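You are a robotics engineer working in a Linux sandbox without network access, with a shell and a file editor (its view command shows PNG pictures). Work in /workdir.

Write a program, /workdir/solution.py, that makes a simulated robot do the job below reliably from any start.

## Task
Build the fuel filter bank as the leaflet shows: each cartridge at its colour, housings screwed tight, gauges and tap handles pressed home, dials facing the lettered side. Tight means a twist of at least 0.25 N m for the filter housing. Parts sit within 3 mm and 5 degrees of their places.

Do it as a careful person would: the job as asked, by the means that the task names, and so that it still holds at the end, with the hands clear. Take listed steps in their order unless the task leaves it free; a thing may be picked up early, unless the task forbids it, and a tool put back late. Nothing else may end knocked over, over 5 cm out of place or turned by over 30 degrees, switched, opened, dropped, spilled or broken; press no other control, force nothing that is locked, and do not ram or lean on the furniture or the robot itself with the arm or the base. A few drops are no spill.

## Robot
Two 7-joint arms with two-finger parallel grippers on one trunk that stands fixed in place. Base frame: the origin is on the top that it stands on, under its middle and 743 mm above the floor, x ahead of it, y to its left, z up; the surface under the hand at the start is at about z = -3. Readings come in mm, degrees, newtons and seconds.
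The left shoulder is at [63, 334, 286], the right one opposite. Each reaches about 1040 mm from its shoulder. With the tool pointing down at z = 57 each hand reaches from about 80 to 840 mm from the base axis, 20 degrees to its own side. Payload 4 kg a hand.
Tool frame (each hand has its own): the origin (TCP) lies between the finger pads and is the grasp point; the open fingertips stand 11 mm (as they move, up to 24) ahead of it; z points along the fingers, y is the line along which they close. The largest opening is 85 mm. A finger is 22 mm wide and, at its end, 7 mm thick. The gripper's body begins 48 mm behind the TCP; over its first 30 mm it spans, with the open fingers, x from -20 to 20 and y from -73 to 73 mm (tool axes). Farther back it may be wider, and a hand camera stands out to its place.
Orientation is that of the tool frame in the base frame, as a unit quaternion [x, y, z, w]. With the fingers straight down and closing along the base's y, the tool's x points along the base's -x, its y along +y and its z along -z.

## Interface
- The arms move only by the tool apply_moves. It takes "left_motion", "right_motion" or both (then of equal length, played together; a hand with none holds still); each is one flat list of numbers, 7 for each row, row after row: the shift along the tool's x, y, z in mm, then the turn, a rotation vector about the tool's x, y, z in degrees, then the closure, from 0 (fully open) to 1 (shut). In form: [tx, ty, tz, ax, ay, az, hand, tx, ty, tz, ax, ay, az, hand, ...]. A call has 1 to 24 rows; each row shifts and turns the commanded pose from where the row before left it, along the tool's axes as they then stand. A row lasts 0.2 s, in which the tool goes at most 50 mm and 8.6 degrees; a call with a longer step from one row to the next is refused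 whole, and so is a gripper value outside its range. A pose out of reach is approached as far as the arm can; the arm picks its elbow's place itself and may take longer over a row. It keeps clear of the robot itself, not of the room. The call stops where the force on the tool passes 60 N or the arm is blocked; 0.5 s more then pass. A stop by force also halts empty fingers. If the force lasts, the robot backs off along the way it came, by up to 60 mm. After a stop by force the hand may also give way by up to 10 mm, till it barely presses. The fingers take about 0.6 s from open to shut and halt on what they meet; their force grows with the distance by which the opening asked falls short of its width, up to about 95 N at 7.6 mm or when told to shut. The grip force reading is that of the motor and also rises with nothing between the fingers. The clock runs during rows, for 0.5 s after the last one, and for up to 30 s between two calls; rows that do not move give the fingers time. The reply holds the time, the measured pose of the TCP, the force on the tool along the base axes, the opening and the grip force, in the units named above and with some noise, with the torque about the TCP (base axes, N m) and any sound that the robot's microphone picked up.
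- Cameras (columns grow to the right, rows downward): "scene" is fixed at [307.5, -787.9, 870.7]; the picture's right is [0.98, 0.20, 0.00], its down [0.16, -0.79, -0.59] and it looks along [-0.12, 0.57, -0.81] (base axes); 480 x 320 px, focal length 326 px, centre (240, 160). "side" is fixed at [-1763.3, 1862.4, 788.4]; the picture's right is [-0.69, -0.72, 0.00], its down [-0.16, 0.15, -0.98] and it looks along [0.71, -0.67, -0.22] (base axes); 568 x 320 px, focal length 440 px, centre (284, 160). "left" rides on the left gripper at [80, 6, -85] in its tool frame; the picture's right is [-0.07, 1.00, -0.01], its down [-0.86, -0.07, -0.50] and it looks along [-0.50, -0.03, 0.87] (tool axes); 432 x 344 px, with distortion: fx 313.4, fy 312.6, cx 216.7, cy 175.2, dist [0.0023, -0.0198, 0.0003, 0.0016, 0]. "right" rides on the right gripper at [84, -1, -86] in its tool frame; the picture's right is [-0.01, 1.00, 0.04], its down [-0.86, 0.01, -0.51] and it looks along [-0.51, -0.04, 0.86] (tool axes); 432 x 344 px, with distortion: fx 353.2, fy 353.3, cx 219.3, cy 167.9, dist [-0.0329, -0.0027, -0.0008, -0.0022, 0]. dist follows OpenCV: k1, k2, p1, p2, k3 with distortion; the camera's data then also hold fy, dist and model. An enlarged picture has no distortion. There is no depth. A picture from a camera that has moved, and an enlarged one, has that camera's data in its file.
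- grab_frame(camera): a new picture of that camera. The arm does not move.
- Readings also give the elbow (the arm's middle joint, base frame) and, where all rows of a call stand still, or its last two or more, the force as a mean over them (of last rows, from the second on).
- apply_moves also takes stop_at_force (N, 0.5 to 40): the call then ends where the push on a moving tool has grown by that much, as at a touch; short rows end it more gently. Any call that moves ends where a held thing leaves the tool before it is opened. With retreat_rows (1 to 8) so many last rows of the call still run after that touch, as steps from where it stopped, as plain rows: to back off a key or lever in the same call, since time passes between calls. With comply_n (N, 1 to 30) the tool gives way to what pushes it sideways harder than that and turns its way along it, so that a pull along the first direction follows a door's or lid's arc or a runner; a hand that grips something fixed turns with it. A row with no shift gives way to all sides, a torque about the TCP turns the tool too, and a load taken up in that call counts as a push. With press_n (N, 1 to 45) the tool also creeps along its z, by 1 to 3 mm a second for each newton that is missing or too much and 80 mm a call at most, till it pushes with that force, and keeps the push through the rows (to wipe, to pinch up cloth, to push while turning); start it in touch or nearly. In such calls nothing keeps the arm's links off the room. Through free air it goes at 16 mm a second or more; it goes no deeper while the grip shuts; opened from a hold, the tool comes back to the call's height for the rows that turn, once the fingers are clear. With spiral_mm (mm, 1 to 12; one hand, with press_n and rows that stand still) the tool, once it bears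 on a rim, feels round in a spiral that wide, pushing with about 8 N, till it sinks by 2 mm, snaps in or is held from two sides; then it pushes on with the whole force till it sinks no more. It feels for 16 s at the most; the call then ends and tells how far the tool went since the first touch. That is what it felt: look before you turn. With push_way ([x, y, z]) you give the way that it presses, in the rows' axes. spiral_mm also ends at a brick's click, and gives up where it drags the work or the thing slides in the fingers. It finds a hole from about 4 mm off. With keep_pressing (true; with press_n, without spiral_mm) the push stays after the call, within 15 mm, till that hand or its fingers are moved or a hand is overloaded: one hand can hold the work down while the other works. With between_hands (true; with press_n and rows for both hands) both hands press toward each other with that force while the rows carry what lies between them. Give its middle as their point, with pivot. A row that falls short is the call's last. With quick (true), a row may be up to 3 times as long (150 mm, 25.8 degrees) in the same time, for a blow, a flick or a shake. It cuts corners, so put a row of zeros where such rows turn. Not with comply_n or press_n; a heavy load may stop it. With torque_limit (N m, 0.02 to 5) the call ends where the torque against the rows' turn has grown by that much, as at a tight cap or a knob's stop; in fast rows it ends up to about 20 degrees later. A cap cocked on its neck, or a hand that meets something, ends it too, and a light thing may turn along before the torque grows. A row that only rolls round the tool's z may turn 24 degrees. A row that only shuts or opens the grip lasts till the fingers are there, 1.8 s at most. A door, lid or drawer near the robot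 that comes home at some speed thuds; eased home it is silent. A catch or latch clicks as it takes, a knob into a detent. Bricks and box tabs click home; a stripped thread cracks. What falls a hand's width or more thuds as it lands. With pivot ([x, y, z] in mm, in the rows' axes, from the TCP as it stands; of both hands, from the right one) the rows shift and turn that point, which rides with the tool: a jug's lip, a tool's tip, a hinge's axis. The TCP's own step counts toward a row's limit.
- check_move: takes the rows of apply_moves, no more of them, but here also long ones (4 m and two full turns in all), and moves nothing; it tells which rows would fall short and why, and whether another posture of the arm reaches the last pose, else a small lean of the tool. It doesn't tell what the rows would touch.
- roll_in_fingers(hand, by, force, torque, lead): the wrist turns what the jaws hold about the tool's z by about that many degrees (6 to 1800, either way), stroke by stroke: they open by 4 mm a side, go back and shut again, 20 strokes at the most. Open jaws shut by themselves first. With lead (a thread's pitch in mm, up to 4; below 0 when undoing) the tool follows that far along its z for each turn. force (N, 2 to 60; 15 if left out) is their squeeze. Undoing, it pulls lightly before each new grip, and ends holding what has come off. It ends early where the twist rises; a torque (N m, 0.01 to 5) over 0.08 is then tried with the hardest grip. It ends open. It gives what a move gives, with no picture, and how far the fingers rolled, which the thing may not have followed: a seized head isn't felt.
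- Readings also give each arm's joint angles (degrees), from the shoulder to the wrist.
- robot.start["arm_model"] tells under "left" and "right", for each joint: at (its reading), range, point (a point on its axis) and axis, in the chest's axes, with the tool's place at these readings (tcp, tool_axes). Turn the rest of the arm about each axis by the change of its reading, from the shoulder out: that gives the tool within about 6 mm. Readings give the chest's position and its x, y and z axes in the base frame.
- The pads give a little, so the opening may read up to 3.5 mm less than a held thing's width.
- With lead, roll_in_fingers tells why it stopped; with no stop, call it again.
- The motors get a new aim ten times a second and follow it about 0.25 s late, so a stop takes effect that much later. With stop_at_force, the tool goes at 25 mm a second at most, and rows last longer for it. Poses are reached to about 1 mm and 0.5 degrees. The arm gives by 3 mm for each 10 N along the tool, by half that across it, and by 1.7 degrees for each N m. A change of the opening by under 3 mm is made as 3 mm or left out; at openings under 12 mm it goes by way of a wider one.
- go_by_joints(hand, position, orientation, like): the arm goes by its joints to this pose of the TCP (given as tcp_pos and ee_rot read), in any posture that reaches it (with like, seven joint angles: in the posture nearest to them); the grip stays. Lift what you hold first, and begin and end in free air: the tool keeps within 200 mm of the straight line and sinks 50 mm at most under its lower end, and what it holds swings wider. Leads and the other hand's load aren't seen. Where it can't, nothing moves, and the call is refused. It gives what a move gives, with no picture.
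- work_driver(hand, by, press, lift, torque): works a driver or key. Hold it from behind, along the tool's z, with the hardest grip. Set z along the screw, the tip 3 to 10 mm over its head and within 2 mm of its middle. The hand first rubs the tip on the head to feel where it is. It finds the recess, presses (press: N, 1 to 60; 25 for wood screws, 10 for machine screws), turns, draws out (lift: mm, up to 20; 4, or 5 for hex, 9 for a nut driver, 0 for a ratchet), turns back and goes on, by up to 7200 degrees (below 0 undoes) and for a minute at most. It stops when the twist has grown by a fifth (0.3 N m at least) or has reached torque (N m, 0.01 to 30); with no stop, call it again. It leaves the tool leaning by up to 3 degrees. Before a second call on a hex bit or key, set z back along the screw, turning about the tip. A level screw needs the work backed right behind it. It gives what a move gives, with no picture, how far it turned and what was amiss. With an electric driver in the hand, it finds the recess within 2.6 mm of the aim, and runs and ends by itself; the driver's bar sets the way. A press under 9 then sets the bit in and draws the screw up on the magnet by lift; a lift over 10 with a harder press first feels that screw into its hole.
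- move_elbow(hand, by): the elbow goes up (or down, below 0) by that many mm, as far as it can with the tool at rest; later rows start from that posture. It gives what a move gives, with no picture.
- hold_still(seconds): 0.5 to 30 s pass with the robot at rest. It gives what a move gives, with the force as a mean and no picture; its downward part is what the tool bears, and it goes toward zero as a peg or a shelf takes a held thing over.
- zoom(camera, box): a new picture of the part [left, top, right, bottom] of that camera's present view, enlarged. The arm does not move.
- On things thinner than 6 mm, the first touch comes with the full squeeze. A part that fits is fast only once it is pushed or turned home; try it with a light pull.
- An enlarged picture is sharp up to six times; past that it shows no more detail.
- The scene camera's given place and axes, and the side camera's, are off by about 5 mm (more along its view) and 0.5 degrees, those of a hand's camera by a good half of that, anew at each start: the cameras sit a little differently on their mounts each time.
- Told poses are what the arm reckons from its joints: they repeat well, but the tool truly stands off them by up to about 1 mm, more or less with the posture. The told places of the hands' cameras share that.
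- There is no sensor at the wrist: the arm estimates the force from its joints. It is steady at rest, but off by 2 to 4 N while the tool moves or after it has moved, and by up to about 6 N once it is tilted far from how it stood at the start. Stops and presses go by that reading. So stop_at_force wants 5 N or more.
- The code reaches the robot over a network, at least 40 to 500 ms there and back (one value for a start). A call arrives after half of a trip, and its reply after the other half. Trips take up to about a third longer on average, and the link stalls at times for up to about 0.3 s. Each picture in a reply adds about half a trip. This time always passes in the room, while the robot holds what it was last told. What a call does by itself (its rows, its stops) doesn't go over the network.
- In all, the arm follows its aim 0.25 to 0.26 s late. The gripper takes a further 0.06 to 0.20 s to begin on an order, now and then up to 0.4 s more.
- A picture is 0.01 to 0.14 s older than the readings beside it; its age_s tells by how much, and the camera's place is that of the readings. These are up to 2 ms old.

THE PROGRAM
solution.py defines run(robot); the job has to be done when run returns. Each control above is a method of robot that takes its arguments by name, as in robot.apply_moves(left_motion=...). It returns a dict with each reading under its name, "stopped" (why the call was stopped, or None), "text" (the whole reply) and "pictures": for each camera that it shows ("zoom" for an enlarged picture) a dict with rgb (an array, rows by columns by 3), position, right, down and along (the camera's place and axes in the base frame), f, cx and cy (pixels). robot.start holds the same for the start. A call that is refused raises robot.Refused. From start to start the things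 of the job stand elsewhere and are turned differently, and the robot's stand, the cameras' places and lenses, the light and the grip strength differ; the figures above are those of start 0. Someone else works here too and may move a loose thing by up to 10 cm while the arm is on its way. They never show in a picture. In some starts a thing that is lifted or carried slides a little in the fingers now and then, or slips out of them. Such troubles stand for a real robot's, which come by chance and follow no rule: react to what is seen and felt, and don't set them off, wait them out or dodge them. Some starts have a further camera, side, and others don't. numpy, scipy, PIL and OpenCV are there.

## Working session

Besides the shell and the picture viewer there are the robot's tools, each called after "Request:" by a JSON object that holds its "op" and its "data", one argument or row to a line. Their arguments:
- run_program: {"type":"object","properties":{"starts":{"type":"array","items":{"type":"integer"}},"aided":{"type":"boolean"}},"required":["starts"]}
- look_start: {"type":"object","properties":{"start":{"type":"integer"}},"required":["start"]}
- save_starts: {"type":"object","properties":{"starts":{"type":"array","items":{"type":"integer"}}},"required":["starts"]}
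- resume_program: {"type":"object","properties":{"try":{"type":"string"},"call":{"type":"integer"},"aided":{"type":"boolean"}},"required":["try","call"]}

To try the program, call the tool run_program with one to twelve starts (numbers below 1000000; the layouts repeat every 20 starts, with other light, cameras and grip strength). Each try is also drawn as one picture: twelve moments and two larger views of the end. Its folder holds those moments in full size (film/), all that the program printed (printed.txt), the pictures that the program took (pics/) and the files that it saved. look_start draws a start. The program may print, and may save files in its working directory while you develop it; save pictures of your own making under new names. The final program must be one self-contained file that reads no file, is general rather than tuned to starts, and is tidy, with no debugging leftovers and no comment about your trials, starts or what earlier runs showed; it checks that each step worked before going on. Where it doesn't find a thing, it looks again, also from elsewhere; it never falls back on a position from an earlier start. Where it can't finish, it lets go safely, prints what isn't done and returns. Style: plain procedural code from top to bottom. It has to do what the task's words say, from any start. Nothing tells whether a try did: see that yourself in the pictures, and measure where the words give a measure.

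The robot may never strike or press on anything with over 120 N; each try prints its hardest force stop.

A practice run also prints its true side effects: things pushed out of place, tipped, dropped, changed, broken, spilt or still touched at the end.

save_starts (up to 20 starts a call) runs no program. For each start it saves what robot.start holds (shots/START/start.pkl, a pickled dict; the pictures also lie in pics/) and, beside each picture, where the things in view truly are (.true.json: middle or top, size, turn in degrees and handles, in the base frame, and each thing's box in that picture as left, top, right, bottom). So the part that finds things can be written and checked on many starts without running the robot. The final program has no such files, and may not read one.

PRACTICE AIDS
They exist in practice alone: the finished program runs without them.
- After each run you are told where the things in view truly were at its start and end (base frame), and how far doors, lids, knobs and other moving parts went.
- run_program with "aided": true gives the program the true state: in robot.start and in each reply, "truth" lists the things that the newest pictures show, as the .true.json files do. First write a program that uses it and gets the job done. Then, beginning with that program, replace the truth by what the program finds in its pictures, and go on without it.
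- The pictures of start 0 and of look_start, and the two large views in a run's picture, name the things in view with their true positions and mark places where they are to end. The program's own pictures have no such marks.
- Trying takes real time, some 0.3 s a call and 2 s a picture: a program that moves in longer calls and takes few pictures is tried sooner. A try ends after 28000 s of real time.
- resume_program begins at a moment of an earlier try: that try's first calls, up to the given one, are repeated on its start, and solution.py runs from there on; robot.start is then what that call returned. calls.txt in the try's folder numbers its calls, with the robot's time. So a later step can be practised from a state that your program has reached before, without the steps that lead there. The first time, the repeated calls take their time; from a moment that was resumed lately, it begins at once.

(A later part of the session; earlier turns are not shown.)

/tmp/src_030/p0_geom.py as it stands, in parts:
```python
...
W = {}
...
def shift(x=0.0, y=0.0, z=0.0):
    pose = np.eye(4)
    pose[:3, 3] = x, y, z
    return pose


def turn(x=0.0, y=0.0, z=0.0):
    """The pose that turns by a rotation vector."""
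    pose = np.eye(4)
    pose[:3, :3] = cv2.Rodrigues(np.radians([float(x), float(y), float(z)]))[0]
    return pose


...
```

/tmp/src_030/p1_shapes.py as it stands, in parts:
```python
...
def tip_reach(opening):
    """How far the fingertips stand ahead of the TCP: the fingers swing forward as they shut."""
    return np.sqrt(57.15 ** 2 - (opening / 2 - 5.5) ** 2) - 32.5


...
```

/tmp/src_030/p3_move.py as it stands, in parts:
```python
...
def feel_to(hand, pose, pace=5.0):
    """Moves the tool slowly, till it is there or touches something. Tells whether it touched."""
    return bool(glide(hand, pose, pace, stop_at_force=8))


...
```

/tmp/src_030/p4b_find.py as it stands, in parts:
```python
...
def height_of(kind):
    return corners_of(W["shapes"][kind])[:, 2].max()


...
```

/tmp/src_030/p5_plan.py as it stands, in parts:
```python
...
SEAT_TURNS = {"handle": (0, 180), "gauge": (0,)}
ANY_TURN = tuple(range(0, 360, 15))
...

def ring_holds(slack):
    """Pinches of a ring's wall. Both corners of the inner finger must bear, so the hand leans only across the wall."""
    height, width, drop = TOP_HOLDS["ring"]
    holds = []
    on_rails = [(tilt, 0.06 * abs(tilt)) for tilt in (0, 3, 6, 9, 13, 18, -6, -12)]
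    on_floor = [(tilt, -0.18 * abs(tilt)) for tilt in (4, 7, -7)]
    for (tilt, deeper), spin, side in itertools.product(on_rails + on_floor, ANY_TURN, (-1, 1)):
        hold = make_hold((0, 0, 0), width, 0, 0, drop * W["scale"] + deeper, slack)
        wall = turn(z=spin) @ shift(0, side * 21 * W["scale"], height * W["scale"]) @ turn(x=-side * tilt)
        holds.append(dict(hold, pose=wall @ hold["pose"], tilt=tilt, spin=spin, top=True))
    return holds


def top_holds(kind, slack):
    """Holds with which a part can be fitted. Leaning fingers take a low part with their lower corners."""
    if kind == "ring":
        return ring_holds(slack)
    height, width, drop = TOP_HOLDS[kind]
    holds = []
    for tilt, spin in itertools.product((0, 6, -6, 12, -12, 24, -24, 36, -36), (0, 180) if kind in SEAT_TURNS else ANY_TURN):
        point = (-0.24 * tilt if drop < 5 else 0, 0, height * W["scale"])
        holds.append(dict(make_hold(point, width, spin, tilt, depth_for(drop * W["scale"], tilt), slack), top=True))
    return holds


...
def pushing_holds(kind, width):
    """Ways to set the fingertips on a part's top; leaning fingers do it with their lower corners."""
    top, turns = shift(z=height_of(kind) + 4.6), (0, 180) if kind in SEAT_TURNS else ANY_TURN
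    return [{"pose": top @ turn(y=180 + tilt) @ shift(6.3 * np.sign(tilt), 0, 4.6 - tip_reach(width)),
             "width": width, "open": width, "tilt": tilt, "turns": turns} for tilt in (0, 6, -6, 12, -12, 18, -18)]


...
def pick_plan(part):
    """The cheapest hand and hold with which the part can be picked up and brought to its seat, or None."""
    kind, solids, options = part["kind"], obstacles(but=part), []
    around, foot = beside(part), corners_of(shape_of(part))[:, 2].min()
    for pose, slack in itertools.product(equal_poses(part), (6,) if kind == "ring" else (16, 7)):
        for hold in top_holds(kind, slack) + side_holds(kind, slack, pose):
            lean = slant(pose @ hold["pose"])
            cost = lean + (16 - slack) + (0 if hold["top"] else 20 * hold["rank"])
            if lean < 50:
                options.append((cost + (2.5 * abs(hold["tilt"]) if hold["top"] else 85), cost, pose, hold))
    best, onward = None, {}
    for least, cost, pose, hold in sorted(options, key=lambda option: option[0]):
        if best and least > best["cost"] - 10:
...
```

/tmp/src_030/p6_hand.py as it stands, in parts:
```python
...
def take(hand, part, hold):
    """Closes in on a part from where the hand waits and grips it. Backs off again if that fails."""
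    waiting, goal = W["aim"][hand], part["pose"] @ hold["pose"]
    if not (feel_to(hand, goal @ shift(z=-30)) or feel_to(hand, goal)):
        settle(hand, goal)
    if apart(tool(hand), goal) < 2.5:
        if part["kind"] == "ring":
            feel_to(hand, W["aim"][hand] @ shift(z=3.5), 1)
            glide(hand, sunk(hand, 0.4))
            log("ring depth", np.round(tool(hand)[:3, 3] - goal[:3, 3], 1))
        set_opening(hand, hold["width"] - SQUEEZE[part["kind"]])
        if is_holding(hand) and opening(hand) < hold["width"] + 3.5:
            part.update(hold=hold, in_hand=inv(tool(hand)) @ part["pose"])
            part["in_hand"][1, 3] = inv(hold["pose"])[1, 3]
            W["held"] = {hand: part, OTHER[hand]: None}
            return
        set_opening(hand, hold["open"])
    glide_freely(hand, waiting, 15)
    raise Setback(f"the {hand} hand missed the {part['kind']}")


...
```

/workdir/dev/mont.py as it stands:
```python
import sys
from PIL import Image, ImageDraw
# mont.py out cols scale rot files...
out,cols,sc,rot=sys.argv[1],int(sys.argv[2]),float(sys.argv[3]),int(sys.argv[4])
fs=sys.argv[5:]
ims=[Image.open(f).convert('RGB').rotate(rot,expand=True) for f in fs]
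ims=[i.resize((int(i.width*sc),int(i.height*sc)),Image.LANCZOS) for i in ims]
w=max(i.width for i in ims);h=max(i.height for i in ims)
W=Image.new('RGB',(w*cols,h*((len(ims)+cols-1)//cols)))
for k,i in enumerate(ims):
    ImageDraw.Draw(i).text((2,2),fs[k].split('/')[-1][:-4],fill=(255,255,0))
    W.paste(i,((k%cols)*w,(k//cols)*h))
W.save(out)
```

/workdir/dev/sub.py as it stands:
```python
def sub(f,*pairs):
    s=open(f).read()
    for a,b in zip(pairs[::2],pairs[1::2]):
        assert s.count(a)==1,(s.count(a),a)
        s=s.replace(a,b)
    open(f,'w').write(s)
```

```bash
cd /workdir && sed -n '/CHECKPOINT 17/,$p' runs/030_start51/log.txt | grep -v "^   #\|LOG still" | cut -c1-200; grep "candidate ('gauge" runs/030_start51/log.txt; ls runs/030_start51/fits | tail -22
```

```text
CHECKPOINT 17 call 918
  LOG PLAN ('gauge', None) right 119 [ 520. -699.    3.] {'width': np.float64(41.1), 'open': np.float64(57.1), 'tilt': -90, 'spin': 270, 'top': 0, 'rank': 0.0}
  LOG confirm gauge [ 520. -699.    3.] [0.92] [-0.6 -0.1 -0.3] [ 0.  0. -0.]
  FIT in hand [-0.56 -0.01  0.27  0.01 -0.17 -0.19  0.    0.    0.  ] [0.84]
   REFUSED go_by_joints it found no way there; nothing moved [ 14.  34.   0. 122. -79.  44. -34.] [410. -24. 129.]
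  FIT in hand [-0.08 -0.02 -0.02 -0.08 -0.22  0.03  0.    0.    0.  ] [0.83]
  LOG handover 0.91 [ 0.5 -0.2  0.6]
  FIT in hand [-0.22 -0.36  0.95 -0.8   0.43 -0.46  0.    0.    0.  ] [0.85]
  FIT in hand [-0.47  0.44  0.62  0.61  0.08  0.84  0.    0.    0.  ] [0.83]
  FIT seat [ 0.26 -0.18  0.01] [0.76]
  LOG lowered gauge [ 0.3 -0.5  0.5]
  LOG pushed gauge [ 0.3 -0.5  0.5]
  LOG on seat gauge [ 0.3 -0.1  0.9] [-0.4  0.1 -0.2] 0.87
  LOG touched gauge [0.2 0.2 0.5]
  LOG felt gauge [0.2 0.2 0. ]
SEAT 18 ('gauge', None) wall 2743
CHECKPOINT 18 call 978
  LOG confirm gauge [ 500. -654.    4.] [0.39, 0.37, 0.37, 0.31, 0.31, 0.3, 0.29, 0.28, 0.27, 0.27, 0.04, -0.07] [-0.9 -0.4 -0. ] [-0.  0.  1.]
  LOG confirm gauge [ 500. -654.    4.] [0.33, 0.33, 0.34, 0.25, 0.07, 0.19, 0.24, 0.14, 0.22, -0.01, 0.22, 0.1] [ 1.7  0.5 -0. ] [-0. -0. 13.]
  LOG candidate ('gauge', None) [ 490. -653.    4.] 0.55
  LOG confirm gauge [ 490. -653.    4.] [0.76, 0.74, 0.78, 0.69, 0.69, 0.7, 0.7, 0.59, 0.63, 0.41, 0.37, 0.05] [ 0.2 -0.6  0.2] [ 0.  0. -1.]
  LOG confirm gauge [ 491. -654.    4.] [0.78, 0.73, 0.78, 0.69, 0.69, 0.72, 0.72, 0.61, 0.64, 0.39, 0.37, 0.43] [-0.  -0.3  0.1] [ 0.  0. -0.]
  LOG confirm gauge [ 491. -654.    4.] [0.93] [0.1 0.3 0.3] [ 0. -0.  0.]
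  FIT in hand [-0.52  0.15  1.05  0.07 -1.25  0.36  0.    0.    0.  ] [0.89]
  LOG PLAN ('gauge', None) left 120 [375. -84.   4.] {'width': np.float64(41.1), 'open': np.float64(57.1), 'tilt': -90, 'spin': 90, 'top': 0, 'rank': 0.0}
  LOG confirm gauge [375. -84.   4.] [0.92] [ 0.7 -0.6  0.7] [ 0. -0.  0.]
  FIT in hand [-0.54  0.06  0.67 -0.12 -1.26 -0.05  0.    0.    0.  ] [0.87]
  FIT in hand [ 0.11 -0.31 -0.82 -0.1  -1.16 -4.27  0.    0.    0.  ] [0.89]
  FIT in hand [ 0.44 -0.46 -1.13 -0.72 -0.19 -3.99  0.66 -0.48  0.42] [0.85 0.89]
  FIT in hand [-0.2   0.3   0.06  0.05 -0.67 -0.77  0.    0.    0.  ] [0.87]
  LOG handover 0.83 [-0.4  0.1  0.1]
  FIT in hand [0.11 0.32 0.78 0.04 0.68 0.82 0.   0.   0.  ] [0.9]
  FIT in hand [-0.13  0.02  0.05  0.02  0.16  0.08  0.    0.    0.  ] [0.79]
  FIT seat [-0.23 -0.32  0.  ] [0.81]
  LOG lowered gauge [-0.   0.4  1.4]
  LOG pushed gauge [-0.3  0.8  0.4]
  LOG on seat gauge [ 0.2 -0.1  1.1] [-0.1  0.   1.1] 0.75
  LOG touched gauge [0.  0.4 0.3]
  LOG felt gauge [ 0.   0.4 -0.2]
The filter bank is built.
  LOG candidate ('gauge', None) [ 520. -699.    3.] 0.65
  LOG candidate ('gauge', None) [ 501. -654.    3.] 0.48
  LOG candidate ('gauge', None) [ 490. -653.    4.] 0.55
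0923_confirm.png
0931_073_inhand.png
0937_074_inhand.png
0951_075_inhand.png
0955_076_inhand.png
0955_077_seat.png
0969_onseat.png
0982_confirm.png
0985_confirm.png
0994_confirm.png
0997_confirm.png
1003_confirm.png
1013_078_inhand.png
1029_confirm.png
1037_079_inhand.png
1040_080_inhand.png
1047_081_inhand.png
1050_082_inhand.png
1064_083_inhand.png
1068_084_inhand.png
1068_085_seat.png
1083_onseat.png
```

```bash
cd /workdir && cd runs/030_start51/fits && python3 /workdir/dev/mont.py /tmp/m.png 4 0.8 0 0923_confirm.png 0931* 0951* 0969* 0982* 1003* 1029* 1083*; cd /workdir; grep "candidate ('gauge" -B3 -A6 runs/030_start51/log.txt | grep -v "^   #" | cut -c1-200 | head -30; sed -n 8,30p runs/008_start0/log.txt | cut -c1-160; cat runs/009_start0/log.txt | cut -c1-170 | head -40
```

```text
  LOG candidate ('tube', None) [ 320. -644.   38.] 0.68
  LOG candidate ('tube', None) [ 329. -726.   38.] 0.68
  LOG candidate ('plug', None) [ 430. -832.    7.] 0.66
  LOG candidate ('gauge', None) [ 520. -699.    3.] 0.65
  LOG confirm gauge [ 520. -699.    3.] [0.87, 0.86, 0.86] [0.1 0.8 0.4] [-0. -0. -0.]
  LOG candidate ('housing', None) [435. 119.  19.] 0.59
--
  LOG confirm housing [439. -92.  19.] [0.8, 0.56, 0.78, 0.78, 0.72, 0.7, 0.71, 0.72, 0.57, 0.17, 0.63, 0.65, 0.69] [ 0.1  0.3 -0.6] [ 0. -0.  0.]
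  LOG candidate ('gauge', None) [ 501. -654.    3.] 0.48
  LOG confirm gauge [ 501. -654.    3.] [0.56, 0.55, 0.46, 0.45, 0.36, 0.39, 0.36, 0.42, 0.16, 0.16, 0.08, 0.35] [-0.7 -0.   0.3] [ 0. -0. -4.]
--
  LOG candidate ('gauge', None) [ 490. -653.    4.] 0.55
  LOG confirm gauge [ 490. -653.    4.] [0.76, 0.74, 0.78, 0.69, 0.69, 0.7, 0.7, 0.59, 0.63, 0.41, 0.37, 0.05] [ 0.2 -0.6  0.2] [ 0.  0. -1.]
  LOG confirm gauge [ 491. -654.    4.] [0.78, 0.73, 0.78, 0.69, 0.69, 0.72, 0.72, 0.61, 0.64, 0.39, 0.37, 0.43] [-0.  -0.3  0.1] [ 0.  0. -0.]
   #7 t19.6 apply l  p[205.7, -330.8, 58.7] F[1.2, 0.5, 0.2] M[0.05, 0.27, 0.2] w65.2 g0.1  
   #8 t20.6 apply l  p[206.9, -329.4, 34.9] F[0.2, 1.0, 0.6] M[-0.09, 0.13, 0.14] w65.2 g0.0  
   #9 t21.4 apply l  p[205.4, -330.9, 34.2] F[0.2, 0.9, 0.7] M[0.0, 0.15, 0.14] w65.2 g0.1  
   #10 t22.1 apply l  p[206.5, -330.5, 34.1] F[0.2, 1.0, 1.6] M[0.0, 0.17, 0.13] w65.2 g0.1  
   #11 t22.9 apply l  p[206.7, -330.4, 34.1] F[0.3, 1.0, 1.6] M[0.01, 0.17, 0.15] w65.2 g0.0  
   #12 t23.9 apply l  p[205.7, -330.9, 35.3] F[0.2, -0.7, 1.4] M[0.31, 0.03, 0.11] w47.2 g0.6  
   #13 t25.6 apply l  p[205.2, -329.9, 134.2] F[1.7, -0.2, -1.4] M[0.06, 0.14, 0.04] w47.2 g0.0  
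   #14 t30.0 go_by l  p[265.4, 35.3, 119.4] F[2.1, -1.1, 1.8] M[0.26, 0.15, 0.17] w47.2 g0.1  
   #15 t30.7 apply l  p[263.4, 34.1, 95.9] F[1.4, 1.9, 0.2] M[-0.16, 0.32, 0.21] w47.2 g0.0  
   #16 t31.8 hold_ l {'seconds': 0.5} p[263.5, 34.1, 97.0] F[1.6, 1.8, 0.2] M[-0.18, 0.31, 0.23] w47.2 g0.1  
  FIT in hand [ 0.24 -0.02  0.61  0.01 -0.06 -0.  ] [0.04]
  FIT seat [-0.14 -0.16  0.19] [0.88]
goal [264.41  34.39  52.92] mouth 14.1
CHECKPOINT ring call 17
   #18 t33.1 apply l  p[264.9, 33.7, 69.5] F[2.1, 0.1, 0.4] M[0.0, 0.29, 0.11] w47.2 g0.1  
   #19 t33.9 apply l  p[264.9, 34.3, 70.3] F[0.6, 1.3, 1.6] M[-0.16, 0.24, 0.04] w47.2 g0.1  
   #20 t34.6 apply l  p[264.4, 34.6, 70.2] F[0.9, 1.9, 0.4] M[-0.24, 0.24, 0.07] w47.2 g0.1  
   #21 t35.4 apply l  p[264.2, 34.6, 70.2] F[0.7, 1.8, 0.6] M[-0.26, 0.28, 0.09] w47.2 g0.0  
   #22 t37.6 apply l {'stop_at_force': 8} p[264.3, 34.4, 61.0] F[1.8, 0.6, -0.8] M[-0.1, 0.42, 0.18] w47.2 g0.0  
   #23 t38.7 apply l {'stop_at_force': 8} p[264.2, 34.5, 54.6] F[1.6, -0.5, -1.6] M[0.34, 0.42, 0.0] w47.2 g0.1  
left [-0.21  0.11  1.68]
  FIT in hand [ 1.22  0.09  2.03 -0.03 -2.78  0.01] [0.36]
   #25 t40.1 apply l  p[264.2, 34.6, 54.6] F[1.6, -0.5, -1.6] M[0.33, 0.43, 0.0] w61.2 g0.0  
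   #1 t5.5 go_by r  p[61.5, -526.5, 399.8] F[0.5, 0.9, -0.4] M[0.1, -0.06, 0.1] w85.2 g0.0  
   #2 t15.6 go_by l  p[206.1, -329.3, 93.8] F[0.2, 0.5, 0.6] M[0.19, 0.12, 0.22] w85.2 g0.1  
   #3 t16.7 hold_ l {'seconds': 0.5} p[206.3, -329.4, 94.2] F[0.2, 0.4, 0.6] M[0.2, 0.13, 0.22] w85.2 g0.0  
  FIT refine [ 0.01 -0.44  0.03 -0.06 -0.05  0.  ] [0.99]
   #5 t18.1 apply l  p[206.3, -329.4, 94.1] F[0.3, 0.5, 0.6] M[0.19, 0.13, 0.21] w60.4 g0.1  
   #6 t19.4 apply l  p[205.8, -331.3, 34.6] F[0.3, 1.5, 0.2] M[-0.09, 0.0, -0.01] w60.4 g0.1  
   #7 t20.4 hold_ l {'seconds': 0.5} p[205.8, -330.9, 34.7] F[1.9, 0.9, 0.9] M[-0.01, 0.27, 0.21] w60.4 g0.1  
    err [-0.19 -0.48  0.27]
   #8 t21.2 apply l  p[206.2, -330.8, 34.7] F[1.7, 2.2, 0.7] M[-0.28, 0.28, 0.31] w60.4 g0.0  
   #9 t22.2 hold_ l {'seconds': 0.5} p[206.2, -330.8, 34.6] F[1.8, 2.2, 0.7] M[-0.25, 0.28, 0.3] w60.4 g0.1  
    err [ 0.21 -0.38  0.17]
   #10 t23.0 apply l  p[206.2, -330.8, 34.6] F[1.7, 2.1, 0.7] M[-0.25, 0.28, 0.31] w60.4 g0.1  
   #11 t24.1 hold_ l {'seconds': 0.5} p[206.2, -330.8, 34.6] F[1.7, 2.2, 0.7] M[-0.26, 0.28, 0.31] w60.4 g0.0  
    err [ 0.21 -0.38  0.17]
   #12 t25.0 apply l  p[205.7, -330.1, 35.2] F[1.1, 1.7, 1.7] M[-0.17, 0.5, 0.16] w46.8 g0.7  
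   #13 t26.1 hold_ l {'seconds': 0.5} p[205.8, -330.0, 35.2] F[1.0, 1.8, 2.3] M[-0.19, 0.45, 0.16] w46.8 g1.5  
  FIT refine [-0.1   0.28 -1.25  0.13 -0.04  0.  ] [0.62]
   #15 t27.4 apply l  p[206.0, -330.3, 36.2] F[1.7, 2.1, 3.7] M[-0.25, 0.37, 0.01] w43.2 g2.2  
   #16 t28.4 hold_ l {'seconds': 0.5} p[206.0, -330.3, 36.2] F[1.9, 2.2, 3.3] M[-0.22, 0.39, 0.01] w43.6 g2.0  
  FIT refine [0.19 0.13 0.32 0.13 0.37 0.  ] [0.24]
   #18 t29.6 apply l  p[206.3, -330.9, 36.8] F[0.8, 0.4, 4.0] M[0.02, 0.26, 0.09] w40.0 g2.1  
   #19 t30.7 hold_ l {'seconds': 0.5} p[206.4, -330.8, 36.8] F[1.1, 0.6, 3.2] M[0.11, 0.24, 0.08] w40.8 g1.7  
  FIT refine [-0.23 -0.13  0.94  0.27  0.53 -0.  ] [0.37]
   #21 t31.7 apply l  p[206.5, -330.7, 36.8] F[0.7, 0.7, 3.4] M[0.11, 0.19, 0.08] w40.4 g2.0  
   #22 t32.8 apply l  p[205.6, -330.2, 54.3] F[1.4, 0.8, 0.3] M[0.03, 0.3, 0.04] w39.6 g0.6  
   #23 t33.9 hold_ l {'seconds': 0.5} p[205.6, -330.3, 53.9] F[1.5, 0.7, 0.4] M[0.03, 0.29, 0.08] w39.6 g0.0  
  FIT in hand [ 0.19 -0.05  1.39  0.09 -0.    0.01] [0.25]
  TRUE seal ring [207.0, -331.0, 16.0] [282.52 -90.49 -15.2 ] 75.0 0 [14.0, 18.0]
  TRUE seal ring [208.0, -398.0, 16.0] [349.34 -95.51 -15.2 ] 102.0 0 [14.0, 18.0]
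  TRUE seal ring [202.0, -473.0, 16.0] [ 423.5  -108.21  -15.2 ] 93.0 0 [14.0, 18.0]
   #26 t35.4 apply l  p[205.6, -330.3, 53.9] F[1.5, 0.7, 0.4] M[0.04, 0.29, 0.09] w42.8 g0.2  
   #27 t36.5 hold_ l {'seconds': 0.5} p[205.6, -330.3, 53.9] F[1.5, 0.7, 0.4] M[0.04, 0.3, 0.08] w42.8 g0.1  
  FIT in hand [ 0.23 -0.22  1.22  0.15  0.84 -0.  ] [0.13]
   #29 t37.5 apply l  p[205.6, -330.3, 53.8] F[1.5, 0.7, 0.4] M[0.06, 0.3, 0.09] w45.6 g0.0  
   #30 t38.6 hold_ l {'seconds': 0.5} p[205.6, -330.3, 53.9] F[1.4, 0.8, 0.3] M[0.03, 0.28, 0.08] w45.6 g0.3  
  FIT in hand [ 0.76 -0.12  1.05  0.15 -0.02  0.01] [0.22]
  TRUE seal ring [207.0, -331.0, 16.0] [282.52 -90.49 -15.2 ] 75.0 0 [14.0, 18.0]
  TRUE seal ring [208.0, -398.0, 16.0] [349.34 -95.51 -15.2 ] 102.0 0 [14.0, 18.0]
  TRUE seal ring [202.0, -473.0, 16.0] [ 423.5  -108.21  -15.2 ] 93.0 0 [14.0, 18.0]
   #33 t40.0 apply l  p[205.6, -330.3, 53.8] F[1.5, 0.7, 0.4] M[0.04, 0.28, 0.09] w85.2 g0.1  
```

View /tmp/m.png

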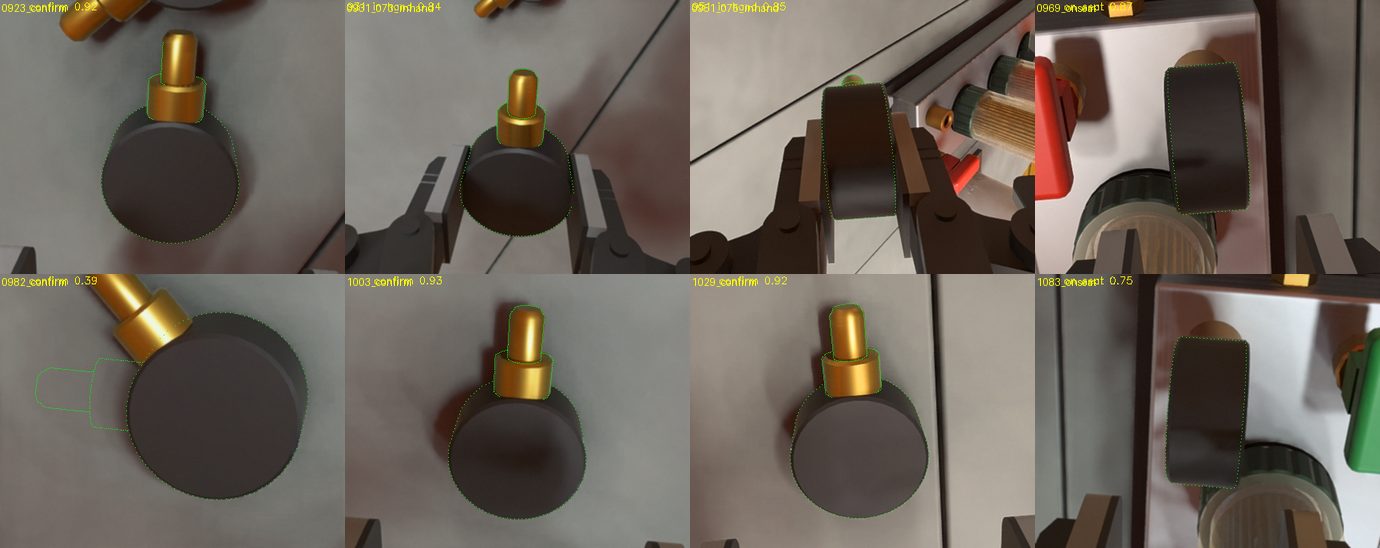

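```bash
cd /workdir && cat > /tmp/ed.py <<'E'
exec(open('/workdir/dev/sub.py').read())
s=open('src/p5_plan.py').read()
a=s.index('def ring_holds'); b=s.index('def top_holds')
s=s[:a]+'''def on_corner(tilt, width):
    """The pose of a leaning hand whose fingers have their lowest point, on a rounded corner, at the origin."""
    return shift(z=4.6) @ turn(y=180 + tilt) @ shift(6.3 * np.sign(tilt), 0, 4.6 - tip_reach(width))


def ring_holds(slack):
    """Pinches of a ring's wall by the corners of leaning fingers: a finger's whole width would wedge in the ring."""
    holds, width = [], 5.3 * W["scale"]
    for lean, spin, side in itertools.product((32, 40, 25), ANY_TURN, (-1, 1)):
        pose = turn(z=spin) @ shift(1, side * 21.8 * W["scale"], 0.4) @ on_corner(lean, width)
        holds.append({"pose": pose, "width": width, "open": width + slack, "tilt": lean - 32, "spin": spin, "top": True})
    return holds


'''+s[b:]
open('src/p5_plan.py','w').write(s)
sub('src/p5_plan.py','''    top, turns = shift(z=height_of(kind) + 4.6), (0, 180) if kind in SEAT_TURNS else ANY_TURN
    return [{"pose": top @ turn(y=180 + tilt) @ shift(6.3 * np.sign(tilt), 0, 4.6 - tip_reach(width)),
             "width": width, "open": width, "tilt": tilt, "turns": turns} for tilt in (0, 6, -6, 12, -12, 18, -18)]''',
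'''    return [{"pose": shift(z=height_of(kind)) @ on_corner(tilt, width), "width": width, "open": width, "tilt": tilt,
             "turns": (0, 180) if kind in SEAT_TURNS else ANY_TURN} for tilt in (0, 6, -6, 12, -12, 18, -18)]''',
'(6,) if kind == "ring"','(7.5,) if kind == "ring"')
sub('src/p6_hand.py','feel_to(hand, W["aim"][hand] @ shift(z=3.5), 1)','feel_to(hand, shift(z=-2.5) @ W["aim"][hand], 1)')
E
python3 /tmp/ed.py; cat dev/e7.py > dev/e9.py; cat >> dev/e9.py <<'E'
_ls=list_seats
def list_seats(): return _ls()[:3]
E
echo "030_start45 0" > dev/resume.txt; bash dev/mk.sh dev/e9.py; grep -h "ring depth" runs/030*/log.txt | tr -d '\n'
```

```text
  LOG ring depth [-0.1  0.1 -0.8]  LOG ring depth [ 0.4 -0.3 -1.1]  LOG ring depth [ 0.3  0.3 -0.7]  LOG ring depth [ 0.6 -0.1 -0.8]  LOG ring depth [ 0.  -0.2 -1. ]  LOG ring depth [ 0.2 -0.6 -1.5]  LOG ring depth [ 0.1 -0.3 -0.5]  LOG ring depth [-0.3 -0.2 -0.4]  LOG ring depth [-0.1  0.2 -0.5]  LOG ring depth [-0.1  0.3 -1.1]  LOG ring depth [ 0.3  0.6 -1.5]  LOG ring depth [ 0.3  0.3 -1.2]  LOG ring depth [-0.3 -0.2 -0.3]  LOG ring depth [ 0.2 -0.  -0.6]  LOG ring depth [-0.1 -0.3 -1. ]  LOG ring depth [ 0.9  0.  -0.9]  LOG ring depth [-0.4 -0.1 -0.7]  LOG ring depth [ 0.1  0.  -0.6]  LOG ring depth [-0.  -0.1 -0.7]  LOG ring depth [0.1 0.5 0.1]  LOG ring depth [-0.2 -0.6 -1. ]  LOG ring depth [-0.  -0.1 -0.8]  LOG ring depth [-0.   0.  -0.9]  LOG ring depth [-0.1 -0.1 -1.2]  LOG ring depth [-0.3 -0.  -0.7]  LOG ring depth [-0.2 -0.1 -1. ]  LOG ring depth [ 0.1 -0.4 -1.4]  LOG ring depth [ 0.2 -0.2 -1.5]
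```

Request:
{"op": "resume_program", "data": {
  "try": "030_start45",
  "call": 99
}}

```text
start 45: the program ran to its end; ended at 583 s after 185 calls; force stops 0; side effects: none; picture: runs/031_start45/film.png
truly, at the start (base frame, mm): seal ring middle [189.0, -248.0, 16.0], turned -73.0 degrees; core tube middle [376.0, -263.0, 39.0], turned 127.0 degrees; coarse cartridge middle [194.0, 248.0, 30.0], turned -150.0 degrees; end plug middle [329.0, -199.0, 10.0], turned 122.0 degrees; seal ring middle [187.0, -315.0, 16.0], turned -92.0 degrees; core tube middle [349.0, -342.0, 39.0], turned 175.0 degrees; medium cartridge middle [296.0, 202.0, 30.0], turned 41.0 degrees; end plug middle [125.0, -268.0, 10.0], turned -26.0 degrees; seal ring middle [194.0, -386.0, 16.0], turned 100.0 degrees; core tube middle [357.0, -374.0, 39.0], turned -78.0 degrees; fine cartridge middle [189.0, 503.0, 30.0], turned 170.0 degrees; end plug middle [296.0, -393.0, 19.0], turned 21.0 degrees; filter housing middle [333.0, 398.0, 21.0], turned -100.0 degrees; filter housing middle [455.0, 324.0, 21.0], turned 110.0 degrees; filter housing middle [417.0, 133.0, 21.0], turned -116.0 degrees; pressure gauge middle [270.0, -281.0, 16.0], turned -49.0 degrees
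truly, at the end (base frame, mm): seal ring middle [267.0, 70.0, 33.0], turned -23.0 degrees; core tube middle [376.0, -263.0, 39.0], turned 127.0 degrees; coarse cartridge middle [194.0, 248.0, 30.0], turned -150.0 degrees; end plug middle [329.0, -199.0, 10.0], turned 122.0 degrees; seal ring middle [258.0, -6.0, 33.0], turned -99.0 degrees; core tube middle [349.0, -342.0, 39.0], turned 175.0 degrees; medium cartridge middle [296.0, 202.0, 30.0], turned 41.0 degrees; end plug middle [125.0, -268.0, 10.0], turned -26.0 degrees; seal ring middle [249.0, -83.0, 33.0], turned -18.0 degrees; core tube middle [356.0, -374.0, 39.0], turned -78.0 degrees; fine cartridge middle [189.0, 503.0, 30.0], turned 170.0 degrees; end plug middle [296.0, -393.0, 19.0], turned 21.0 degrees; filter housing middle [333.0, 398.0, 21.0], turned -100.0 degrees; filter housing middle [455.0, 324.0, 21.0], turned 110.0 degrees; filter housing middle [417.0, 133.0, 21.0], turned -116.0 degrees; pressure gauge middle [270.0, -281.0, 16.0], turned -49.0 degrees
Setback with a ring: there is no way to the seat.
LEFT 0
 wall 376 MB 117
```

```bash
cd /workdir && grep -v "LOG still" runs/031_start45/log.txt | sed 's/head pan.*//' | grep -v "hold_" | grep -A2 "ring depth\|Setback" | cut -c1-170;  grep -v "^   #\|LOG still" runs/031_start45/log.txt | cut -c1-170; cd runs/031_start45/fits; python3 /workdir/dev/mont.py /tmp/m.png 5 0.65 0 $(ls | grep -v _seat | head -20)
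```

```text
  LOG ring depth [-0.1  1.5  1.3]
   #110 t300.1 apply r  p[208.8, -235.1, 40.9] F[-0.7, 0.5, -0.9] M[-0.01, -0.06, 0.05] w3.9 g60.5  
   #111 t302.1 apply r  p[208.4, -235.9, 139.9] F[-0.4, 1.1, -2.3] M[-0.08, -0.11, -0.05] w3.9 g60.1  
--
  LOG ring depth [ 0.3  0.3 -1.6]
   #152 t369.9 apply r  p[210.9, -314.5, 38.0] F[1.8, -0.1, 2.8] M[0.1, 0.18, 0.11] w4.8 g61.2  
   #153 t371.8 apply r  p[210.2, -314.7, 137.7] F[1.2, 0.0, -3.4] M[-0.06, 0.43, -0.24] w4.8 g61.2  
--
Setback with a ring: there is no way to the seat.
   REFUSED go_by_joints it found no way there; nothing moved [ -22.   14.  -62.  106.   14.   62. -144.] [ 374. -143.  274.]
   #157 t377.0 go_by r  p[311.0, -208.8, 239.2] F[0.0, -2.3, 0.4] M[0.38, -0.18, -0.03] w4.5 g61.2  
--
  LOG ring depth [ 0.2 -0.1  0.9]
   #185 t422.2 apply l  p[393.9, 21.4, 23.5] F[-1.6, 4.6, 4.9] M[-0.16, -0.08, -0.06] w4.8 g61.8  
   #186 t424.2 apply l  p[394.7, 20.3, 121.3] F[0.4, 2.6, -3.0] M[-0.41, -0.32, -0.3] w4.8 g61.4  
--
  LOG ring depth [-0.  -0.9  1.1]
   #243 t514.8 apply r  p[172.8, -396.3, 40.5] F[1.2, 0.9, 3.2] M[-0.17, 0.06, -0.08] w3.9 g59.9  
   #244 t516.8 apply r  p[173.1, -396.0, 140.8] F[0.3, 0.5, -0.7] M[-0.14, 0.09, -0.42] w3.9 g60.6  
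SEAT 0 ('ring', None) wall 0
CHECKPOINT 0 call 99
  LOG PLAN ('ring', None) right 52 [ 190. -249.   15.] {'width': np.float64(5.3), 'open': np.float64(12.8), 'tilt': 0, 'spin': 105, 'top': 1}
  LOG confirm ring [ 190. -249.   15.] [0.93] [-0.2  0.3  0.7] [-0.  0.  0.]
  LOG ring depth [-0.1  1.5  1.3]
  FIT in hand [-4.87 -0.05 -3.57 -1.16 -0.81  0.09  0.    0.    0.  ] [0.88]
  FIT in hand [-1.62  0.12 -7.67  3.81 -9.48  0.14  0.06  0.02  0.01] [0.88 0.71]
  FIT in hand [ 0.   -0.11  0.06  0.15  1.42  0.12  0.    0.    0.  ] [0.9]
  FIT seat [-0.09 -0.14  0.09] [0.8]
  LOG lowered ring [-0.   0.4 28.3]
  LOG clings 0.15 [-0.6 -0.4  0.2]
  LOG on seat ring [-0.3  0.8  1.1] [2.2 1.9 0.1] 0.97
SEAT 1 ('ring', None) wall 109
CHECKPOINT 1 call 138
  LOG PLAN ('ring', None) right 65 [ 188. -315.   15.] {'width': np.float64(5.3), 'open': np.float64(12.8), 'tilt': 0, 'spin': 90, 'top': 1}
  LOG confirm ring [ 188. -315.   15.] [0.9] [-0.  -0.1  0.7] [-0.  0. -0.]
  LOG ring depth [ 0.3  0.3 -1.6]
  FIT in hand [ 1.29 -0.23  0.01 -6.93  0.91 -0.14  0.    0.    0.  ] [0.83]
Setback with a ring: there is no way to the seat.
   REFUSED go_by_joints it found no way there; nothing moved [ -22.   14.  -62.  106.   14.   62. -144.] [ 374. -143.  274.]
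   REFUSED go_by_joints it found no way there; nothing moved [ -22.   14.  -62.  106.   14.   62. -144.] [ 374. -143.  274.]
  LOG clings 0.09 [ 0.2  0.3 -0.6]
  LOG PLAN ('ring', None) left 49 [400.  -6.   3.] {'width': np.float64(5.3), 'open': np.float64(12.8), 'tilt': 0, 'spin': 135, 'top': 1}
  LOG confirm ring [400.  -6.   3.] [0.82, 0.86] [ 1.6  4.6 -3.9] [-0.  1. -0.]
  LOG ring depth [ 0.2 -0.1  0.9]
  FIT in hand [-1.31  0.28  0.06 -2.62  0.65  0.01  0.    0.    0.  ] [0.82]
  FIT in hand [-0.33  0.09 -0.03  0.39  0.9  -0.03  0.    0.    0.  ] [0.88]
  FIT seat [ 0.15 -0.06 -0.05] [0.93]
  LOG lowered ring [ 0.3 -0.  28.1]
  LOG clings 0.2 [-1.2 -0.3  0.3]
  LOG on seat ring [-0.6  0.  11. ] [-5.9 -9.3 -0.2] 0.51
  LOG on seat ring [-2.1  0.  10.3] [23.   5.8  1. ] 0.99
  LOG wipe [-0.3  0.2 14.4]
  LOG touched ring [-0.3 -0.1  0.3]
  LOG felt ring [0.1 0.6 0.2]
  LOG on seat ring [-0.7  0.3  0.5] [ 0.3  1.3 -0. ] 0.9
SEAT 2 ('ring', None) wall 266
CHECKPOINT 2 call 230
  LOG PLAN ('ring', None) right 74 [ 195. -387.   15.] {'width': np.float64(5.3), 'open': np.float64(12.8), 'tilt': 0, 'spin': 300, 'top': 1}
  LOG confirm ring [ 195. -387.   15.] [0.97] [-0.8  0.5  0.6] [ 0. -0.  0.]
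  LOG ring depth [-0.  -0.9  1.1]
  FIT in hand [-4.05 -0.07 -3.04 -2.78  0.54  0.09  0.    0.    0.  ] [0.94]
   REFUSED go_by_joints it found no way there; nothing moved [  0.  19. -15. 135.  24.  47.  10.] [ 254. -361.  119.]
  FIT in hand [-0.52  0.03  0.06  0.6   0.02  0.06  0.    0.    0.  ] [0.82]
  FIT seat [-0.36  0.5  -0.  ] [0.9]
  LOG lowered ring [-0.2  0.3 27.9]
  LOG clings 0.07 [-0.8 -1.   1. ]
  LOG on seat ring [0.  0.1 6.7] [-0.1  3.4  0. ] 0.98
  LOG wipe [-0.2  0.4 13. ]
  LOG touched ring [-0.3 -0.3  0.5]
  LOG felt ring [-0.2 -0.1  0.3]
  LOG on seat ring [-0.2 -0.4  0.3] [0.7 0.3 0. ] 0.91
LEFT 0
```

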